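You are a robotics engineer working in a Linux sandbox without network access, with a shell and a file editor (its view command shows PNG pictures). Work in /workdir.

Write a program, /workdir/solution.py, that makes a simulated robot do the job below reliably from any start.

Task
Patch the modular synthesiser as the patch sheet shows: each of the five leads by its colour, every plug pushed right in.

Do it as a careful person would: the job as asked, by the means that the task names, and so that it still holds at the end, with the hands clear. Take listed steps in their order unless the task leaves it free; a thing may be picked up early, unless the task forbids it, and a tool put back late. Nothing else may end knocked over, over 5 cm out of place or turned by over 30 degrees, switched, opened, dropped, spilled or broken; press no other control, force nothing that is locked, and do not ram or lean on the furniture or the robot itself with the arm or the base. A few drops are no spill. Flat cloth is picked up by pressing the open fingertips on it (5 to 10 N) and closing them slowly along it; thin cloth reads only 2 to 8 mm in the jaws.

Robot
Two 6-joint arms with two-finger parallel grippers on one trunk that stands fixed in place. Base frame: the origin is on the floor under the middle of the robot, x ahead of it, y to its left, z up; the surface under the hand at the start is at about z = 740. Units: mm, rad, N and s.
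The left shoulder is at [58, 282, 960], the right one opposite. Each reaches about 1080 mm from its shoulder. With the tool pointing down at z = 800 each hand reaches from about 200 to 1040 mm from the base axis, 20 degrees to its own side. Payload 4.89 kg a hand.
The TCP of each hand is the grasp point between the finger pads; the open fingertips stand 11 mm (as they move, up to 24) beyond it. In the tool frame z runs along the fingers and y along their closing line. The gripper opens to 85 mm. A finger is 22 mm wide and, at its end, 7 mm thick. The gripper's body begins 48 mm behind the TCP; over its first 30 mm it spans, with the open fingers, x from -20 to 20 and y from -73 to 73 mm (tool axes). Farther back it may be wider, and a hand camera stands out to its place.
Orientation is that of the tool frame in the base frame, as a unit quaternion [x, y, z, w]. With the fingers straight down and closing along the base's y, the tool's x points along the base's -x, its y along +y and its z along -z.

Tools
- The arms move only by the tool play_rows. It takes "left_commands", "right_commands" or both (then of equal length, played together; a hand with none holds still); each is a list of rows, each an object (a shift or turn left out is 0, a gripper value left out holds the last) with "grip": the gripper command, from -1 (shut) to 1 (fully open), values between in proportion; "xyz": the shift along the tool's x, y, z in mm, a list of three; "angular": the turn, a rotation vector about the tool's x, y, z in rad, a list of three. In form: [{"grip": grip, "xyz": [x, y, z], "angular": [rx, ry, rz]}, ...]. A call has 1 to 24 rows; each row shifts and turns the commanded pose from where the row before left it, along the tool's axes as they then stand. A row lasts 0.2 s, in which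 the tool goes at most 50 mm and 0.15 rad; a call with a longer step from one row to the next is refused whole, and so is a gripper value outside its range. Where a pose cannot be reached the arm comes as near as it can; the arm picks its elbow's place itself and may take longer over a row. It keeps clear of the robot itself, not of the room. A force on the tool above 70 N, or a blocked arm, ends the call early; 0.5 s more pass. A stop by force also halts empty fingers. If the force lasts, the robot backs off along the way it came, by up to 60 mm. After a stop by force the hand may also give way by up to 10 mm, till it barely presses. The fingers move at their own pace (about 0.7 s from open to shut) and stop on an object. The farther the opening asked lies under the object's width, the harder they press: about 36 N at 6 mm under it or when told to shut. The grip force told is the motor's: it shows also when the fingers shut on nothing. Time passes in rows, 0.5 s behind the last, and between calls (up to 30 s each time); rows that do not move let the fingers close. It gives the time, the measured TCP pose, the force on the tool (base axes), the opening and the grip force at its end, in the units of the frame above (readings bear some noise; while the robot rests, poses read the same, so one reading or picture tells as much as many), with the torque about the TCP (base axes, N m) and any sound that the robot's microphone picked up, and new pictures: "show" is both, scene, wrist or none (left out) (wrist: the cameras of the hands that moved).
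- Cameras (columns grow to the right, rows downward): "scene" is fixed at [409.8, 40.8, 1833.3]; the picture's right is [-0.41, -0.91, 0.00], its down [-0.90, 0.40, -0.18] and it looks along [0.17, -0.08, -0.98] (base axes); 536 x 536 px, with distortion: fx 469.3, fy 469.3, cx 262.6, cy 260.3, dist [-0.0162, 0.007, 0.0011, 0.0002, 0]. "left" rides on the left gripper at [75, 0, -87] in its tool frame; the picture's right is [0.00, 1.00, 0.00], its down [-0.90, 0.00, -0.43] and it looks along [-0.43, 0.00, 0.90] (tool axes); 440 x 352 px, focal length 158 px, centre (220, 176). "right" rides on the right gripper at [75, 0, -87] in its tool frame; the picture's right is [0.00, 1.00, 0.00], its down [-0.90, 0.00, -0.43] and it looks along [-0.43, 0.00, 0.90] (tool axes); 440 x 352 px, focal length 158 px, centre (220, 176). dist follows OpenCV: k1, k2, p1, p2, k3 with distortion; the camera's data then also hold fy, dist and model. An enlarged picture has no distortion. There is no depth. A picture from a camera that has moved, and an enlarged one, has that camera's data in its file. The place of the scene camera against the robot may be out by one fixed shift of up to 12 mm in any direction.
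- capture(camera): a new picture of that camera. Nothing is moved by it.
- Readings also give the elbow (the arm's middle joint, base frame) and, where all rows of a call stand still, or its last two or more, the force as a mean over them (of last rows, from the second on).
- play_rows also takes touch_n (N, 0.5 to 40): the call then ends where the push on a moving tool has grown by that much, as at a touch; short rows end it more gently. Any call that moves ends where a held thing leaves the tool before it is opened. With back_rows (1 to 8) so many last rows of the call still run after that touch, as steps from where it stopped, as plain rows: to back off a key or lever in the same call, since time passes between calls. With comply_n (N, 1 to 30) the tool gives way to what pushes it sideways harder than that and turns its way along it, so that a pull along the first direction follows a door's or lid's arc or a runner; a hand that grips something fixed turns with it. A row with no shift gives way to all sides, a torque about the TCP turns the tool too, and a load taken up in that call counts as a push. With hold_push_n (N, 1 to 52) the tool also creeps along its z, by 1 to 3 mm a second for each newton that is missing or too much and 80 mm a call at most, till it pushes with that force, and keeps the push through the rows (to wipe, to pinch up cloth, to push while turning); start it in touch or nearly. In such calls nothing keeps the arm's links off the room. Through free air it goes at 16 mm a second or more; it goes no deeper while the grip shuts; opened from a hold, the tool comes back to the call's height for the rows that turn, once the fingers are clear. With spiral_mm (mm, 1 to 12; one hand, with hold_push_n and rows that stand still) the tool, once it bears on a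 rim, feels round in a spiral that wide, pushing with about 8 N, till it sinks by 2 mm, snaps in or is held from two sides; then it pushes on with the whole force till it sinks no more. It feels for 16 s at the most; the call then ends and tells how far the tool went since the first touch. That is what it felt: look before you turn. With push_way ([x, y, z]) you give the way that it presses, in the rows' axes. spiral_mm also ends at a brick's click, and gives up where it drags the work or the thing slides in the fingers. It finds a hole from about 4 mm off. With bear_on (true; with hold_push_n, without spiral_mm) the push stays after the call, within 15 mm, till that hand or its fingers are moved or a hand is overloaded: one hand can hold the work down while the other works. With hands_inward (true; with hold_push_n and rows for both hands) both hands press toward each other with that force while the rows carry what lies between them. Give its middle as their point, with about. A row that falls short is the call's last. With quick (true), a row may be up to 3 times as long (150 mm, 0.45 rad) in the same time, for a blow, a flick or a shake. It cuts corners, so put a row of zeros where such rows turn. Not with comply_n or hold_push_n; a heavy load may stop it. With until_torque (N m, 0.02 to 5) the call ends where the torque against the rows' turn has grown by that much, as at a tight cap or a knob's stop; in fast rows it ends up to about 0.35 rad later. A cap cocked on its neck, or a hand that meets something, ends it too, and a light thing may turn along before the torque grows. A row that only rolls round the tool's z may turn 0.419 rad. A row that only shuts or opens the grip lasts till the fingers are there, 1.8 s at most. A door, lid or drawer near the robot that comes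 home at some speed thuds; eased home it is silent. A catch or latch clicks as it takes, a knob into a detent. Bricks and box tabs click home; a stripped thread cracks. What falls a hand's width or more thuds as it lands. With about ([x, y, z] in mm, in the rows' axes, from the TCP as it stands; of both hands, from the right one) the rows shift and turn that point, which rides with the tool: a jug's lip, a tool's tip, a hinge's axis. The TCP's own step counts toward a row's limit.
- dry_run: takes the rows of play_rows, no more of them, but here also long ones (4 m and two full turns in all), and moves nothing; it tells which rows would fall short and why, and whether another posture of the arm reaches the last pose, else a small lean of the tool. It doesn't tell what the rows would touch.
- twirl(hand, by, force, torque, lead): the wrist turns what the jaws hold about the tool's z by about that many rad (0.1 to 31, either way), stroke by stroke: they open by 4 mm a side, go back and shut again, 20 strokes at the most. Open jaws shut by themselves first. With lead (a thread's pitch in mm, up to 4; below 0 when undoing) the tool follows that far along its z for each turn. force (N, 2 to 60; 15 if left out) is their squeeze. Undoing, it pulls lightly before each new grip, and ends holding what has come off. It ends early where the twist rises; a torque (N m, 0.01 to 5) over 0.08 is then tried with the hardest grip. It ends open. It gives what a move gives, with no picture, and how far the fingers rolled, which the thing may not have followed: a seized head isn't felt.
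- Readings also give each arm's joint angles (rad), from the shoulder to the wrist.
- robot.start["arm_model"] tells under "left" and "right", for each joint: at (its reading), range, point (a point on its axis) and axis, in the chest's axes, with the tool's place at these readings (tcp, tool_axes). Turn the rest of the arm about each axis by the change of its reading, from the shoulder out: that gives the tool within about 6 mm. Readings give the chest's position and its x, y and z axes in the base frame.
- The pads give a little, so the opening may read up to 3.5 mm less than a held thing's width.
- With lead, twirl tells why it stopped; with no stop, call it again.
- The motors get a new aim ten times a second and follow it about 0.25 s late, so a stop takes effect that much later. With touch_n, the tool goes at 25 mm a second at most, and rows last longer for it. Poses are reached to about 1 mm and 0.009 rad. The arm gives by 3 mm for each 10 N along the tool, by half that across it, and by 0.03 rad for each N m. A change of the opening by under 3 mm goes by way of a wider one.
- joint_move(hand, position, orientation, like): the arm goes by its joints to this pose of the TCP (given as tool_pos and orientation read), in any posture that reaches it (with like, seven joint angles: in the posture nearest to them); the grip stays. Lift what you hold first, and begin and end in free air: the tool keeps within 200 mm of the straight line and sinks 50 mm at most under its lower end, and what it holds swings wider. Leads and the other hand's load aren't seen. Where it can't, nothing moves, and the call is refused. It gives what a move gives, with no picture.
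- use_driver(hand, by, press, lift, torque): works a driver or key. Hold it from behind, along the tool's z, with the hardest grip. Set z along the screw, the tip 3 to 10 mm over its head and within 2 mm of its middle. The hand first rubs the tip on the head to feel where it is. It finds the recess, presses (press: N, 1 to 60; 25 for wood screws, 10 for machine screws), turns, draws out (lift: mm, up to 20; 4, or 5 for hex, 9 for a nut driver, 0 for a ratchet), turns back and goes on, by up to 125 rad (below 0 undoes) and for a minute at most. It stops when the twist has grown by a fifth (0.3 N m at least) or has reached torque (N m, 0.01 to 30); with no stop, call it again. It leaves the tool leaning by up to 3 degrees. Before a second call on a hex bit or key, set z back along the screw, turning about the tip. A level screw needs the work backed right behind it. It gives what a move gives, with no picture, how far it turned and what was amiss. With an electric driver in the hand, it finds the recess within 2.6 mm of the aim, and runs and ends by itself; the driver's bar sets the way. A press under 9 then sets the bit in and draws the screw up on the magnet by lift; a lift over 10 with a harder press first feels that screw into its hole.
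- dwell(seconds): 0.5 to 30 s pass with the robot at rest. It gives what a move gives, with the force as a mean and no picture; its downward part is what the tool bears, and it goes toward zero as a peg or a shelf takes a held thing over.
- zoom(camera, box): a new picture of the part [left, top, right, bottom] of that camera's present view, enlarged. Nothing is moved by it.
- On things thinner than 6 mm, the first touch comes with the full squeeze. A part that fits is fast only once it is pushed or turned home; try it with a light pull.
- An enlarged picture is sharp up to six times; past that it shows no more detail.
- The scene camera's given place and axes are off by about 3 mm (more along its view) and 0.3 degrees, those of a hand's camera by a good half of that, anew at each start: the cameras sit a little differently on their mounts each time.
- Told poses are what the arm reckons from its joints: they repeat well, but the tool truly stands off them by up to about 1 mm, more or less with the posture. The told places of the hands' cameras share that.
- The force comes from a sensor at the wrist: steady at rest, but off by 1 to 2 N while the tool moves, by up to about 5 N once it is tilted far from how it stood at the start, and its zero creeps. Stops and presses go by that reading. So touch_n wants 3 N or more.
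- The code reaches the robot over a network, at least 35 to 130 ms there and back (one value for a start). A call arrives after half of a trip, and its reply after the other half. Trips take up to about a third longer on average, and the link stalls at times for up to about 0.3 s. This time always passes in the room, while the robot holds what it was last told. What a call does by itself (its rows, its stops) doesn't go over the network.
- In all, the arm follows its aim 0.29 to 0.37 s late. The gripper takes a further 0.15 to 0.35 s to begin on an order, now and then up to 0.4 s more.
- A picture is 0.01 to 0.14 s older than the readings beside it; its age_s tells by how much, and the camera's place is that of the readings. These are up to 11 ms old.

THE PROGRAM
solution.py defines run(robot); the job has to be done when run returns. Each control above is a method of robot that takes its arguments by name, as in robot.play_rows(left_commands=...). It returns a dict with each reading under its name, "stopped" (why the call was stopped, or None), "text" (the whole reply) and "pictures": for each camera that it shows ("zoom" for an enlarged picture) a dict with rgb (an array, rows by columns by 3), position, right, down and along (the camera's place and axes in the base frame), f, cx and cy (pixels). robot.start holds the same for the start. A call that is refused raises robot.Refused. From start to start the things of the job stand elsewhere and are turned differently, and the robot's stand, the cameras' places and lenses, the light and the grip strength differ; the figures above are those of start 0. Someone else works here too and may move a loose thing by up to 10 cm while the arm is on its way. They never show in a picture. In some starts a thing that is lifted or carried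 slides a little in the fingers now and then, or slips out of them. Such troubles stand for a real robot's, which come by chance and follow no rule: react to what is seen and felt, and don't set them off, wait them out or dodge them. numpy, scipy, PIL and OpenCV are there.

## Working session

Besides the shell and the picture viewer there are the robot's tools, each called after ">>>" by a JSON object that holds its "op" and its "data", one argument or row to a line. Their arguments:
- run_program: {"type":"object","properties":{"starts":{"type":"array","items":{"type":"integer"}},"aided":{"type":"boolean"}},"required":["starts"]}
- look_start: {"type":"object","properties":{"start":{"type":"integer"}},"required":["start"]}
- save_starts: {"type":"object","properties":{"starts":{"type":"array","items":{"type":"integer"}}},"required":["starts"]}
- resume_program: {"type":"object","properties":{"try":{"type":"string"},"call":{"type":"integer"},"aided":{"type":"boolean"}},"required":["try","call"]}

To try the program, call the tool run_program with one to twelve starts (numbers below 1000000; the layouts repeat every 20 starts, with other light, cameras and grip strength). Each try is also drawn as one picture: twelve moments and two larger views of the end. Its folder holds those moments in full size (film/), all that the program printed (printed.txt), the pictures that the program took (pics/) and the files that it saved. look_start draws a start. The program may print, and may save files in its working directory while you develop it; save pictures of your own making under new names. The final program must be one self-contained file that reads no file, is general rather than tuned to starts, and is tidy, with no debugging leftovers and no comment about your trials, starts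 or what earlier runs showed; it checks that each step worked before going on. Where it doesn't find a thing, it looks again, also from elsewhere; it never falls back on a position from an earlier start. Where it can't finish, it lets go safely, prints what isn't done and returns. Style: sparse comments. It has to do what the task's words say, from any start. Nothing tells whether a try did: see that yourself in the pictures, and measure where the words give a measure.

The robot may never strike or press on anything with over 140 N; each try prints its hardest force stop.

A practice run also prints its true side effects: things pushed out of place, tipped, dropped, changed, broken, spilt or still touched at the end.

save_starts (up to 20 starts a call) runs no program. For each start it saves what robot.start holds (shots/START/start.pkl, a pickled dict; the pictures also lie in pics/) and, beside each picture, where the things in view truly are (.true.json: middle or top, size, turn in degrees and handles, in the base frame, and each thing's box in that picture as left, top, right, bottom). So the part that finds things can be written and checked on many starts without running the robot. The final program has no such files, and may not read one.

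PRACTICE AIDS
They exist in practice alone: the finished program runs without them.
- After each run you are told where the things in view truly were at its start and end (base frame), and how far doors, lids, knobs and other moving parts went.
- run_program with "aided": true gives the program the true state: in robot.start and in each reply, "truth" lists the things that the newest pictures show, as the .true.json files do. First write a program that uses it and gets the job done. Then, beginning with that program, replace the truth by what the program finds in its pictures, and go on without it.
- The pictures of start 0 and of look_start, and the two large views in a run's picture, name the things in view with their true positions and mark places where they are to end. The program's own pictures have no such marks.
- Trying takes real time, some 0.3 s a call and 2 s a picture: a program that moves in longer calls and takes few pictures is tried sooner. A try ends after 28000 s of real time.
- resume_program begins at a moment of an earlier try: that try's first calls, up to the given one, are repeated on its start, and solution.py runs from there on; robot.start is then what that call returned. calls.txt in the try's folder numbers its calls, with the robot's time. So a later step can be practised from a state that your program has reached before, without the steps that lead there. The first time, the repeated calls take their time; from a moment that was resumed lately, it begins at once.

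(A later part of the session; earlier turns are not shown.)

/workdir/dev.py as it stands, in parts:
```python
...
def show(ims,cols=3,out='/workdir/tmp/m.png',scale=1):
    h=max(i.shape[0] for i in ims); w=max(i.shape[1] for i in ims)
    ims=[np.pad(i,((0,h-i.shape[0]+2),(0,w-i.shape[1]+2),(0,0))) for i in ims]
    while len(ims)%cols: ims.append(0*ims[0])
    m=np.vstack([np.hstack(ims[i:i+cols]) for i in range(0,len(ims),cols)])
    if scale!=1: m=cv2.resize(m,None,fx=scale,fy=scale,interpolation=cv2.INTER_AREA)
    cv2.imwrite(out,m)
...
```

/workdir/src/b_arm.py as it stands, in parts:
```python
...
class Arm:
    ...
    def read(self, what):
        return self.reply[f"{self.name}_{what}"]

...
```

```bash
cd /workdir; for r in runs/008*; do echo $r; grep -e '==' -e '!!' -e END -e '70' $r/log.txt | grep -e '==' -e '!!' -e END | cut -c1-260; done; grep -e ' lay ' -e hold -e '==' runs/008_start3/log.txt | head -12 | cut -c1-200; grep -h inhand runs/008*/log.txt | cut -d' ' -f4- | sed 's/array//; s/[][() ]//g' | tr '\n' ' '
```

```text
runs/008_start0
[29 24s/27] == begin red True 8.5 [630. 298. 745.] 14
[52 60s/86] == finish red 5
[89 93s/159] == begin green True 8.4 [730. 334. 745.] -23
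[112 128s/231] == finish green 1
[150 162s/309] == begin yellow True 8.3 [ 634. -128.  745.] 12
[175 206s/414] == finish yellow 0
[239 270s/558] == begin blue True 8.5 [ 677. -403.  745.] -25
[264 309s/638] == finish blue 8
[302 345s/722] == begin white True 7.7 [ 811. -289.  745.] -36
[326 382s/792] == finish white 9
[373 428s/897] END [] [('y', 1.6, 2.0, -0.1), ('y', 0.6, 0.0, -0.1), ('g', 1.5, 1.1, -0.1), ('g', 1.6, 4.1, -0.1), ('b', 2.7, 8.0, -0.1), ('b', 1.6, 3.0, -0.1), ('r', 2.7, 6.0, -0.1), ('r', 1.6, 5.0, -0.1), ('w', 2.7, 9.0, -0.1), ('w', 2.6, 7.1, -0.1)]
runs/008_start10
[29 22s/24] == begin green True 8.5 [712. 286. 745.] -14
[54 58s/86] == finish green 1
[92 90s/157] == begin red True 7.4 [639. 251. 745.] -2
[117 125s/230] == finish red 5
[155 157s/304] == begin yellow False 0.4 [ 438. -257.  744.] -84
[164 183s/360] !! TROUBLE the left arm was stopped: stopped in row 20 (left hand): the force on the tool passed its limit at 70 N (the readings are from after the stop); the commanded pose is now the measured one
[179 190s/387] == begin yellow False 0.6 [444. -28. 744.] -38
[203 220s/469] == begin yellow True 4.2 [315.  86. 745.] 88
[227 257s/549] == finish yellow 0
[292 315s/655] == begin blue True 5.5 [ 715. -382.  745.] -24
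[317 351s/723] == finish blue 8
[354 382s/782] == begin white False 3.6 [ 568. -291.  744.] -3
[378 410s/833] == begin white True 8.2 [ 460. -103.  745.] -31
[402 445s/899] == finish white 9
[448 484s/964] END [] [('y', 0.4, 2.0, -0.7), ('y', -0.4, 0.0, -0.7), ('g', 0.0, 1.0, -0.7), ('g', 0.2, 4.0, -0.7), ('b', 0.8, 8.0, -0.7), ('b', -0.2, 3.0, -0.7), ('r', 1.0, 6.0, -0.7), ('r', 0.6, 5.0, -0.7), ('w', 1.2, 9.0, -0.7), ('w', 0.4, 7.0, -0.7)]
runs/008_start13
[29 23s/25] == begin green True 8.4 [570. 443. 745.] 36
[52 58s/85] == finish green 1
[89 91s/155] == begin red True 7.3 [752. 341. 745.] -26
[113 126s/229] == finish red 5
[177 186s/349] == begin white True 8.5 [ 643. -218.  745.] 15
[203 234s/468] == finish white 9
[240 267s/543] == begin blue True 8.4 [ 542. -309.  745.] 19
[265 304s/622] == finish blue 8
[303 337s/691] == begin yellow False 3.5 [ 468. -160.  744.] 3
[327 366s/746] == begin yellow True 7.9 [337. -66. 745.] -71
[351 403s/809] == finish yellow 2
[369 409s/823] !! TROUBLE the free yellow plug cannot be taken
[369 409s/823] == finish yellow 2
[387 417s/838] !! TROUBLE the free yellow plug cannot be taken
[387 417s/838] == finish yellow 2
[405 425s/853] !! TROUBLE the free yellow plug cannot be taken
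[426 438s/872] END ['yellow'] [('y', 0.5, -0.0, 0.1), ('y', -208.4, 4.3, -35.9), ('g', 0.6, 4.0, 0.1), ('g', 0.7, 0.9, 0.1), ('b', 0.3, 3.0, 0.1), ('b', 0.7, 8.0, 0.1), ('r', 0.1, 6.0, 0.1), ('w', 0.4, 6.9, 0.1), ('w', -0.1, 8.9, 0.1)]
runs/008_start3
[29 23s/25] == begin green True 8.2 [598. 471. 745.] -30
[53 56s/81] == finish green 1
[76 82s/136] !! TROUBLE the green plug did not snap in
[76 82s/136] == finish green 1
[96 91s/154] !! TROUBLE the green plug is not where it was seen
[96 91s/154] == finish green 1
[116 100s/173] !! TROUBLE the green plug is not where it was seen
[116 100s/173] == finish green 1
[136 109s/191] !! TROUBLE the green plug is not where it was seen
[157 120s/212] END ['yellow', 'green', 'blue', 'red', 'white'] [('y', 96.0, 14.5, -38.1), ('y', 102.6, 15.7, -38.1), ('g', -7.9, 0.6, -38.1), ('g', 4.3, 4.1, -1.1), ('b', 6.0, 18.3, -38.1), ('b', -23.0, 19.1, -38.1), ('r', 79.6, -2.1, -38.1), ('w', 15.1, 15.0,
[29 23s/25]   hold [598. 471. 745.] room 29.5 clear 106 turn -62 True
[29 23s/25]   hold [617. 504. 745.] room 29.5 clear 135 turn -63 True
[29 23s/25]   hold [601. 367. 745.] room 29.5 clear -11 turn -29 True
[29 23s/25]   hold [610. 404. 745.] room 29.5 clear 24 turn -34 True
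[29 23s/25] == begin green True 8.2 [598. 471. 745.] -30
[42 44s/55] lay 94 [285. 316. 741.] [([279.0, 336.0, 747.0], -235.0, 76), ([414.0, 159.0, 923.0], 9.0, 90)]
[53 56s/81] == finish green 1
[58 58s/87]   hold [299. 319. 745.] room 29.5 clear 148 turn 133 True
[76 82s/136] == finish green 1
[94 87s/151]   hold [518. 258. 745.] room 25.5 clear 7 turn 37 True
[96 91s/154] == finish green 1
[114 96s/168]   hold [518. 258. 745.] room 27.5 clear 8 turn 36 True
-1.1,0.5,-0.4,-1,90 -0.9,0.9,0.,0,90 -1.,0.2,0.,0,90 -1.8,-0.4,-0.4,-180,90 -0.9,0.5,-0.8,-180,90 -0.7,1.2,-0.5,-179,90 -1.7,0.8,-0.5,-1,90 -1.,0.,-0.6,-1,90 -0.8,0.4,-0.1,-1,90 -0.8,-0.9,-0.2,-360,90 -1.,0.4,-0.4,0,91 -0.6,0.3,-0.6,0,91 -1.,0.8,-0.4,0,90 -1.2,0.8,0.1,0,90 -1.5,0.4,-0.6,0,90 -1.,0.1,-0.4,-179,90 -0.4,0.9,0.1,-191,95 -0.1,1.2,0.1,-191,95 0.1,-0.2,-0.2,0,90 -0.3,0.3,-0.5,0,90 0.3,0.2,0.3,0,90 0.5,0.,0.,180,90 -0.1,0.3,-0.5,-180,91 0.1,-0.1,-0.1,-180,91 -0.5,0.5,-0.3,-1,90 -0.9,-0.1,-0.1,-1,91 -0.4,-0.7,-0.2,-1,91 1.2,0.8,-0.2,182,90 0.4,0.3,-0.6,-178,90 0.7,0.5,0.4,-178,90 -0.7,0.3,-0.5,0,90 -0.3,-0.3,-0.8,-1,90 -0.8,-0.2,-0.6,-1,90 -0.3,-0.4,-0.6,-359,90 -0.9,0.4,-0.7,1,90 -0.4,0.2,-0.1,1,90 -0.5,0.3,-0.8,0,90 0.2,0.4,-0.8,-1,90 -0.2,-0.2,-1.1,-1,90 -1.,-0.4,-0.6,-180,90 -1.3,0.2,-0.6,-180,90 -1.,0.3,-0.4,-180,90 0.2,0.2,-0.5,-1,90 -0.5,0.2,-0.3,0,90 -0.6,0.,-1.1,0,90 -1.1,0.,-0.6,-181,91 -0.9,0.4,-0.4,-180,91 -1.4,0.3,-0.9,-180,91 -1.4,-0.3,-0.8,0,90 -2.,-1.,-0.6,0,90 -2.,-0.2,-0.8,0,90 -0.7,0.1,-0.5,181,90 -1.,0.1,-0.6,-180,90 -0.8,-0.5,-0.7,-180,90 -2.4,-0.8,-0.9,-179,90 -2.4,0.,-0.7,-180,90 -2.5,0.,-0.7,-180,90 -1.8,-0.2,-0.5,179,90 -1.5,-0.3,-1.4,-181,91 -1.6,0.,-0.3,-181,91 -0.9,0.,-0.5,0,90 -0.3,-0.2,0.,0,90 -0.2,-0.2,-0.6,0,90 0.3,-0.2,-0.6,-180,90 -0.8,0.3,-1.2,-179,90 0.,-0.5,-0.9,-179,90 -0.1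,-0.4,-0.5,0,90 0.5,0.5,-0.7,0,90 -0.4,0.5,-0.7,0,90 -0.5,0.7,-0.5,-180,90 -1.1,0.3,-0.3,-179,90 -0.4,0.6,-0.1,-179,90 0.7,-0.3,-0.5,1,90 -0.2,0.7,-0.1,1,90 0.2,0.3,-0.7,1,90 -0.6,-0.5,-0.5,-1,90 -0.7,0.,-0.7,-2,90 -0.8,0.3,-0.7,-2,90 0.6,0.,-0.6,-1,90 0.5,0.,-0.8,0,91 1.1,0.4,-0.1,1,91 -0.8,-0.5,-0.5,-1,90 -0.8,-0.1,0.1,-2,90 -0.7,0.1,-0.2,-2,90 -0.6,-0.1,-0.3,-181,90 0.1,0.,-0.4,-181,90 -0.8,0.4,-1.1,-180,90 0.,-0.8,-0.2,0,90 -1.1,-1.1,-0.5,-1,90 -1.2,-1.3,-0.9,-1,90 -2.8,1.2,-0.6,-359,90 -3.7,-0.5,-0.5,1,91 -4.,-0.9,-1.,1,91 
```

View /workdir/runs/008_start13/film.png

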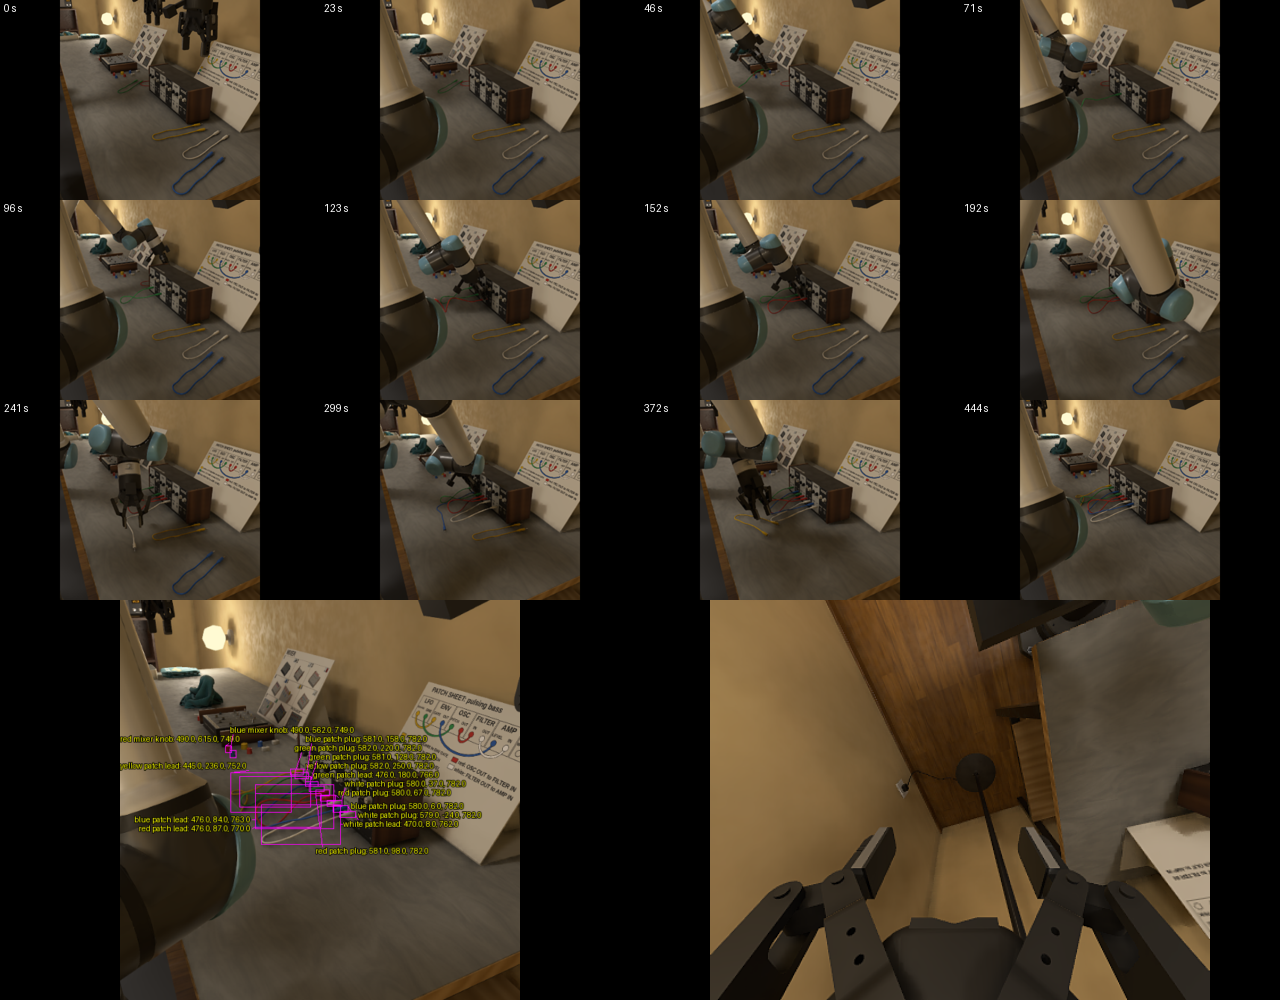

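```bash
cd /workdir; awk '/== finish green/{c++} c==1' runs/008_start3/log.txt | cut -c1-190; grep -m3 -e 'panel' runs/008_start3/log.txt; echo; awk '/== begin yellow/{c++} c==1' runs/008_start10/log.txt | cut -c1-170 | head -12; grep -h fit_panel runs/008_start0/log.txt | cut -c1-130| sed 's/ -\?0\.  */ /g'
```

```text
[53 56s/81] == finish green 1
[54 58s/84]   . l 8 [ 335.2  324.3 1020.9] 10 F [-0.2  0.7  0. ] gap 85.3   
[58 58s/87] keep k009_plan
[58 58s/87] plug green [293.1 328.6 745. ] 120 [0.99 0.98 0.9  0.99]
[58 58s/87]   hold [299. 319. 745.] room 29.5 clear 148 turn 133 True
[59 62s/91]   . l 18 [301.1 316.1 835.6] 120 F [0.6 0.  0.7] gap 40.3   
[60 62s/91] keep k010_close
[60 62s/91] close green [290.8 326.6 745. ] 119.5 0.92 [([294.0, 325.0, 745.0], -241.0, 90), ([566.0, 164.0, 782.0], 9.0, 91)]
[61 64s/93]   . l 2 [298.9 314.  787.6] 119 F [ 0.8  0.3 -0.3] gap 17.6   
[62 66s/95]   . l 3 [298.8 313.9 772. ] 119 F [-0.4  0.7  0.9] gap 17.6 {'touch_n': 6}  
[63 67s/97]   . l 8 [299.2 313.6 766.5] 119 F [1.2 0.2 0.8] gap 17.6 {'touch_n': 4}  stopped in row 6 (left hand): the force on the tool changed by as much as was asked; the c
[63 67s/97] touch height 0.5
[64 68s/98]   . l 1 [299.2 313.6 766.6] 119 F [0.5 0.  1.1] gap 10.1   
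[65 68s/99] keep k011_h0
[65 68s/99] inhand [(array([-2.8,  1.2, -0.6]), -359, 90)]
[66 70s/103]   . l 3 [298.5 313.7 836.6] 119 F [ 0.8  0.7 -0.2] gap 10.1   
[67 73s/114]   . l 15 [489.2 246.6 849.4] 10 F [-0.7  0.9 -0.7] gap 10.1   
[68 73s/115] keep k012_jacks
[68 73s/115] fit_panel [-0.29 -0.    0.13  0.02 -0.   -0.    0.    0.    0.    0.  ] rms 0.01 [3]
[69 73s/115] keep k013_h1
[69 73s/115] inhand [(array([-3.7, -0.5, -0.5]), 1, 91)]
[70 75s/120]   . l 5 [515.6 251.  804. ] 10 F [-0.4  0.6 -0.2] gap 10.1   
[71 75s/121] keep k014_h2
[71 75s/121] inhand [(array([-4. , -0.9, -1. ]), 1, 91)]
[72 77s/125]   . l 5 [524.3 252.7 803.7] 10 F [-4.1 -0.4 -0.5] gap 10.1 {'touch_n': 8}  
[73 79s/130]   . l 6 [531.7 254.5 803.5] 10 F [-18.8  -1.4  -0.2] gap 10.1   
[73 79s/130] push 18.5 [-2.    1.05 -1.1 ] tcp -27.0   
[74 80s/132]   . l 1 [531.1 254.5 803.1] 10 F [-3.8  0.8 -0.4] gap 10.1   
[75 81s/134]   . l 1 [531.6 255.  803.5] 10 F [ 0.2  0.9 -0.3] gap 18.0   
[76 82s/136]   . l 3 [501.8 250.2 855. ] 10 F [-1.   0.7 -1. ] gap 18.0   
[76 82s/136] !! TROUBLE the green plug did not snap in
[3 5s/5] panel [636.2 133.5 740. ] 10.2 0.94 [([632.0, 129.0, 812.0], -170.0, 0)]
[16 20s/18] fit_panel [-4.02 -1.63  1.17 -0.29  1.35 -0.13 -3.93 -0.02 -0.39  0.  ] rms 0.18 [8, 7, 8, 8, 6]
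[44 46s/60] fit_panel [-0.61 -0.04 -0.17 -0.06 -0.    0.    0.   -0.    0.    0.  ] rms 0.02 [6]

[155 157s/304] == begin yellow False 0.4 [ 438. -257.  744.] -84
[156 163s/308]   . l 15 [ 437.1 -254.2  836.3] -84 F [1.2 1.1 0.4] gap 20.0   
[157 165s/310]   . l 1 [ 437.  -254.9  788.9] -84 F [1.5 1.3 0.5] gap 10.8   
[158 166s/312]   . l 3 [ 437.2 -254.9  772.6] -84 F [0.7 1.1 0.4] gap 10.8 {'touch_n': 6}  
[159 168s/317]   . l 8 [ 437.3 -254.6  766.7] -84 F [1.6 1.2 0.7] gap 10.8 {'touch_n': 4}  stopped in row 7 (left hand): the force on the tool changed by as much as was a
[159 168s/317] touch height 0.7
[160 170s/320]   . l 1 [ 437.3 -254.6  766.7] -84 F [1.8 1.6 0.4] gap 2.8   
[161 171s/324]   . l 3 [ 437.1 -254.7  836.5] -84 F [ 1.   1.2 -0.1] gap 2.8   
[162 174s/333]   . l 15 [ 393.4 -258.2 1120.4] -20 F [ 1.1  1.1 -0.4] gap 2.8   
[163 179s/347]   . l 20 [ 551.9  232.1 1119.4] -20 F [0.9 0.9 0.2] gap 2.8   
[164 183s/360]   . l 21 [456.8 -30.9 766.5] -20 F [0.4 1.1 1.1] gap 2.8   stopped in row 20 (left hand): the force on the tool passed its limit at 70 N (the reading
[164 183s/360] !! TROUBLE the left arm was stopped: stopped in row 20 (left hand): the force on the tool passed its limit at 70 N (the readings are from after the stop); 
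[16 21s/19] fit_panel [-3.31  0.43  0.75  0.19  1.55 -0.81  0.58  0.11 -0.25  ] rms 0.1 [8, 8, 8, 8, 6]
[44 50s/64] fit_panel [ 0.3  -0.04 -0.05 -0.02  -0.   0.    0.  ] rms 0.01 [6]
[67 79s/121] fit_panel [-0.32  0.19  0.07  0.01 0.    0.   -0.  ] rms 0.01 [5]
[104 118s/207] fit_panel [-0.17 -0.33  0.11  0.03  -0.    0.    0.  ] rms 0.01 [4]
[127 147s/267] fit_panel [-0.3  -0.04 -0.5   0.01  0.   -0.    -0.  ] rms 0.01 [3]
[165 191s/366] fit_panel [ 0.24  0.2   0.19 -0.04 -0.    0.   -0.  ] rms 0.0 [2]
[190 225s/453] fit_panel [-0.04 -0.47  0.1   0.   0.    0.    ] rms 0.0 [1]
[226 267s/546] fit_panel [-1.12  2.86 -0.14  0.46  1.85 -0.62  1.38 -0.01  0.12 -0.03] rms 0.05 [4, 3, 4, 5, 3]
[254 297s/607] fit_panel [0. 0. 0. 0. 0. 0.] rms 0.0 [0]
[279 328s/670] fit_panel [ 0.55  0.42  0.12 -0.12 -0.   0.   -0.  ] rms 0.01 [4]
[317 370s/763] fit_panel [-0.04  0.03  0.14 -0.01 -0.    0.    0.  ] rms 0.01 [2]
[341 401s/825] fit_panel [-0.09  0.14 -0.06 -0.    -0.   -0.    ] rms 0.0 [2]
```

```bash
cd /workdir; python3 - <<'E'
exec(open('/workdir/dev.py').read())
g=lambda p:sorted(glob.glob(p))
fs=[g('runs/008_start3/k*close.jpg')[1],g('runs/008_start3/k*jacks.jpg')[1],g('runs/008_start3/k*h2.jpg')[1],g('runs/008_start3/k*close.jpg')[2],g('runs/008_start13/k*plan.jpg')[-3],g('runs/008_start0/k*plan.jpg')[-1]]+g('runs/008_start0/k*final.jpg')[:2]
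ims=[cv2.imread(f) for f in fs]; ims[5]=ims[5][250:602,:440]
show(ims,4,scale=.9)
E
```

```text
(no output)
```

View /workdir/tmp/m.png

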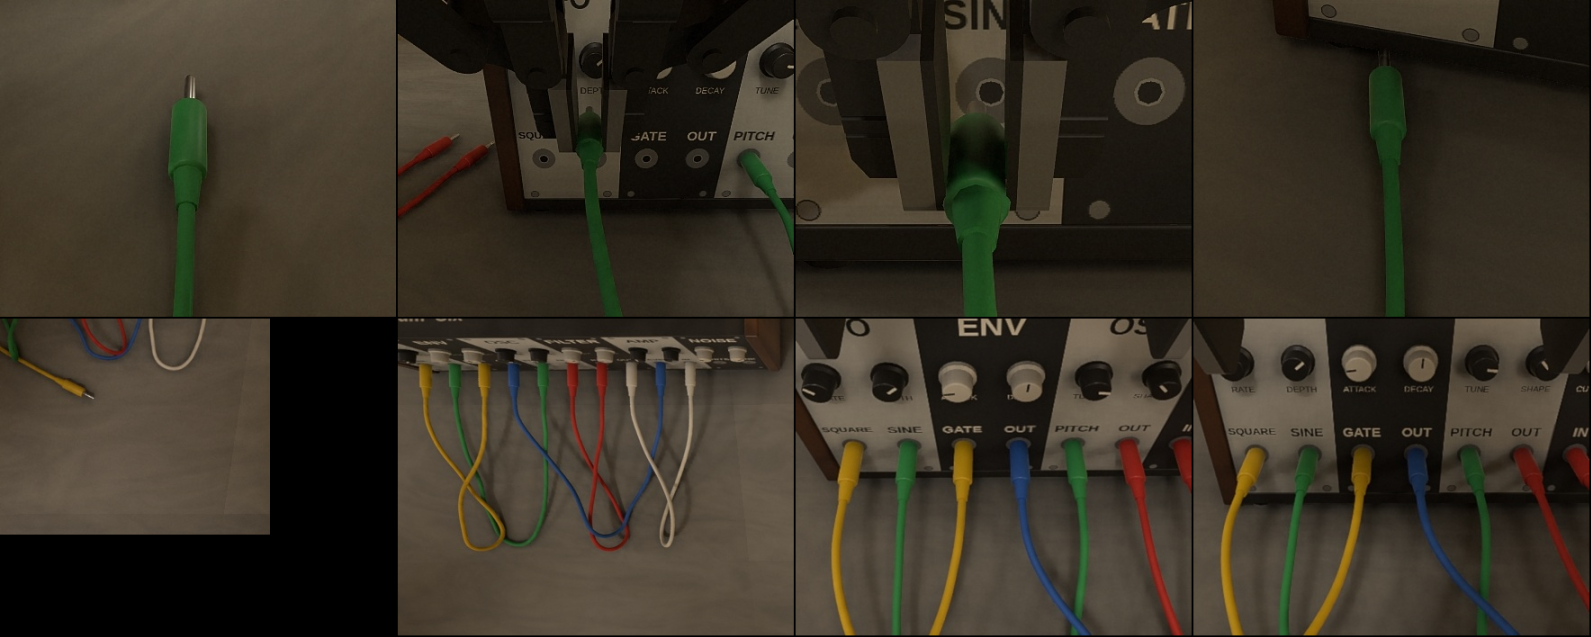

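```bash
cd /workdir && cat build.sh && wc -l src/*.py && cat src/a_core.py src/b_arm.py
```

```text
#!/bin/bash
cd /workdir
if [ "$1" = final ]; then cat $(ls src/*.py | grep -v z_dev) | grep -v '#D$' > solution.py; else cat src/*.py > solution.py; fi
python3 -c "import ast;ast.parse(open('solution.py').read())"; wc -l solution.py; date
  107 src/a_core.py
  118 src/b_arm.py
  147 src/c_panel.py
  197 src/d_leads.py
  377 src/y_job.py
   34 src/z_dev.py
  980 total
"""Patch the modular synthesiser as its patch sheet shows."""

import cv2
import numpy as np
from scipy import ndimage
from scipy.optimize import least_squares, minimize
from scipy.spatial.transform import Rotation

DEG = np.pi / 180
UP = np.array([0.0, 0.0, 1.0])
DESK = 740.0
COLOURS = ("yellow", "green", "blue", "red", "white")

# Synthesiser and sheet. Their frames stand on the desk: x into the face, y to the left.
MODULE = 61.0
JACK_HEIGHT = 42.0
JACKS = np.array([[0, (5.5 - k) * MODULE / 2, JACK_HEIGHT] for k in range(12)])
SHEET_WIDTH, SHEET_LENGTH, SHEET_LEAN = 420.0, 306.0, 30 * DEG

# Plug. Its frame lies where the pin meets the body, x along the pin.
PIN, BODY, BOOT = 14.0, 24.0, 10.0
BODY_RADIUS, CABLE_RADIUS = 5.0, 2.2

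# The hand leans back over the cable, which keeps it off the knobs.
LEAN = 30 * DEG
FINGERTIP = np.array([2.5, 0.0, -26.0])  # the leaning fingers' lowest corner, from the TCP
GRIP_SPOT = -21.5  # where along the plug that corner goes
HANG_BEHIND, HANG_BELOW = 85.0, 394.0  # the free end of a lifted lead, from the TCP

# Balls (x, y, z, radius) that cover the hand and its camera, in the tool's frame.
HAND = np.array([(0, y * side, z, radius) for side in (1, -1) for y, z, radius in
                 ((12, 14, 11), (14, -8, 14), (32, -32, 20), (48, -50, 20), (48, -68, 20))]
                + [(0, 0, -100, 42), (0, 0, -150, 50), (0, 0, -240, 62), (82, 0, -98, 33)], float)


class Trouble(Exception):
    """A step did not work."""


# ---------------------------------------------------------------- geometry

class Frame:
    def __init__(self, origin, axes):
        self.origin = np.array(origin, float)
        self.axes = np.array(axes, float)

    @classmethod
    def level(cls, x, y, z, yaw, pitch=0.0):
        return cls([x, y, z], Rotation.from_euler("ZY", [yaw, -pitch]).as_matrix())

    @property
    def yaw(self):
        return np.arctan2(-self.axes[0, 1], self.axes[1, 1])

    def out(self, points):
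        return np.asarray(points) @ self.axes.T + self.origin

    def into(self, points):
        return (np.asarray(points) - self.origin) @ self.axes

    def shifted(self, shift):
        return Frame(self.origin + shift, self.axes)

    def inverse(self):
        return Frame(-self.origin @ self.axes, self.axes.T)

    def __matmul__(self, other):
        return Frame(self.out(other.origin), self.axes @ other.axes)


def tool_at(position, yaw, lean=LEAN):
    return Frame(position, Frame.level(0, 0, 0, yaw, lean).axes @ np.diag([-1.0, 1.0, -1.0]))


def heading(yaw):
    return np.array([np.cos(yaw), np.sin(yaw), 0.0])


def wrap(angle):
    return (angle + np.pi) % (2 * np.pi) - np.pi


def grid(*axes):
    return np.stack(np.meshgrid(*axes, indexing="ij"), -1).astype(float)


class Picture:
    def __init__(self, data, correction):
        self.rgb = np.asarray(data["rgb"], np.float32)
        self.told = Frame(data["position"], np.array([data["right"], data["down"], data["along"]]).T)
        self.eye = self.told @ correction
        self.f = data["f"]
        self.centre = np.array([data["cx"], data["cy"]])

    def project(self, points):
        local = self.eye.into(points)
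        return self.centre + self.f * local[..., :2] / np.maximum(local[..., 2:], 1.0)

    def sample(self, points, image=None):
        """Values at the given points of the room; NaN outside the picture."""
        image = self.rgb if image is None else image
        pixels = self.project(points).reshape(-1, 2) - 0.5
        count = len(pixels)
        table = np.pad(pixels, ((0, -count % 1024), (0, 0))).reshape(-1, 1024, 2)
        values = cv2.remap(image, np.clip(table, -9, 9999).astype(np.float32), None,
                           cv2.INTER_LINEAR, borderValue=(np.nan,) * 4)
        return values.reshape(-1, *image.shape[2:])[:count].reshape(np.shape(points)[:-1] + image.shape[2:])


# ---------------------------------------------------------------- arms

WRIST_BEHIND, WRIST_ASIDE, WRIST_LINK, ARM_LENGTH = 242.0, 134.0, 100.0, 817.0


class Arm:
    def __init__(self, robot, name):
        self.robot = robot
        self.name = name
        self.side = 1 if name == "left" else -1
        self.reply = robot.start
        self.aim = self.pose
        self.base = np.add(robot.start["chest position"], robot.start["arm_model"][name]["point"][0])
        self.rest = tool_at([330, 660 * self.side, DESK + 380], 20 * DEG * self.side, 0)
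        self.heard = ""
        self.correction = Frame(np.zeros(3), np.eye(3))
        self.lens = Picture(robot.start["pictures"][name], self.correction)
        self.mount = self.pose.inverse() @ self.lens.told

    def read(self, what):
        return self.reply[f"{self.name}_{what}"]

    @property
    def pose(self):
        return Frame(self.read("tool_pos"), Rotation.from_quat(self.read("orientation")).as_matrix())

    @property
    def gap(self):
        return self.read("finger_gap")

    @property
    def force(self):
        return np.array(self.read("force"), float)

    def play(self, rows, **options):
        """Plays the rows; tells whether all of them ran."""
        for first in range(0, len(rows), 24):
            self.reply = self.robot.play_rows(**{f"{self.name}_commands": rows[first:first + 24]}, **options)
            self.heard += f" {self.reply.get('heard', '')}"
            trace(self, rows[first:first + 24], options)  #D
            if self.reply["stopped"]:
                return False
        return True

    def bearing(self, tool):
        """Where the arm points when its tool is there."""
        x, y = (tool.out([0, 0, -WRIST_BEHIND]) - self.base)[:2]
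        return np.arctan2(y, x) + self.side * np.arcsin(min(WRIST_ASIDE / np.hypot(x, y), 1))

    def wrist_turn(self, tool):
        return wrap(tool.yaw - self.bearing(tool))

    def forearm_end(self, tool):
        """Points along the joint between forearm and wrist, ending in the forearm."""
        across = heading(self.bearing(tool) + 90 * DEG)
        inward = np.cross(across, tool.axes[:, 2])
        joint = tool.out([0, 0, -WRIST_BEHIND]) + WRIST_LINK * inward / np.linalg.norm(inward)
        return joint + np.outer([0, 0.5, 1], across * self.side * WRIST_ASIDE)

    def clearance(self, tool, solids):
        centres = np.vstack([tool.out(HAND[:, :3]), self.forearm_end(tool)])
        radii = np.r_[HAND[:, 3], 50, 50, 50]
        return min((solid.distance(centres) - radii).min() for solid in solids)

    def reaches(self, tool):
        stretch = np.linalg.norm(self.forearm_end(tool)[-1] - self.base)
        return 200 < stretch < ARM_LENGTH - 20 and abs(self.wrist_turn(tool)) < 160 * DEG

    def steps(self, start, goal, step):
        """Poses along the way, swinging round on the side that the wrist allows."""
        swing = self.bearing(goal) + self.wrist_turn(goal) - self.bearing(start) - self.wrist_turn(start)
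        swung = Rotation.from_rotvec(swing * UP).as_matrix() @ start.axes
        tilt = Rotation.from_matrix(swung.T @ goal.axes).as_rotvec()
        shift = goal.origin - start.origin
        count = np.ceil(max(np.linalg.norm(shift) / step, (abs(swing) + np.linalg.norm(tilt)) / 0.145) - 1e-6)
        return [Frame(start.origin + part * shift,
                      Rotation.from_rotvec(part * swing * UP).as_matrix() @ start.axes
                      @ Rotation.from_rotvec(part * tilt).as_matrix())
                for part in np.arange(1, count + 1) / max(count, 1)]

    def feel(self, *goals, step=48.0, settle=0, gap=None, **options):
        """Moves through the goals; tells whether it got there without a stop."""
        rows, here = [], self.aim
        for goal in goals:
            for there in self.steps(here, goal, step):
                change = here.inverse() @ there
                rows.append({"xyz": change.origin.tolist(),
                             "angular": Rotation.from_matrix(change.axes).as_rotvec().tolist()})
                here = there
        rows += [{"xyz": [0.0, 0.0, 0.0]} for _ in range(settle or not rows)]
        if gap is not None:
            rows[0]["grip"] = gap / 42.5 - 1
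        arrived = self.play(rows, **options)
        self.aim = here if arrived else self.pose
        return arrived

    def move(self, *goals, **options):
        if not self.feel(*goals, **options):
            raise Trouble(f"the {self.name} arm was stopped: {self.reply['stopped']}")

    def set_gap(self, gap):
        if not self.play([{"grip": gap / 42.5 - 1}]):
            self.aim = self.pose

    def pixel_of(self, points):
        local = (self.pose @ self.mount @ self.correction).into(points)
        return self.lens.centre + self.lens.f * local[..., :2] / np.maximum(local[..., 2:], 1.0)

    def enlarge(self, pixel, times):
        half = self.lens.centre / times
        middle = np.clip(pixel, half, 2 * self.lens.centre - half)
        box = np.r_[middle - half, middle + half].tolist()
        return Picture(self.robot.zoom(camera=self.name, box=box)["pictures"]["zoom"], self.correction)

    def look_at(self, point, times):
        return self.enlarge(self.pixel_of(point), times)
```

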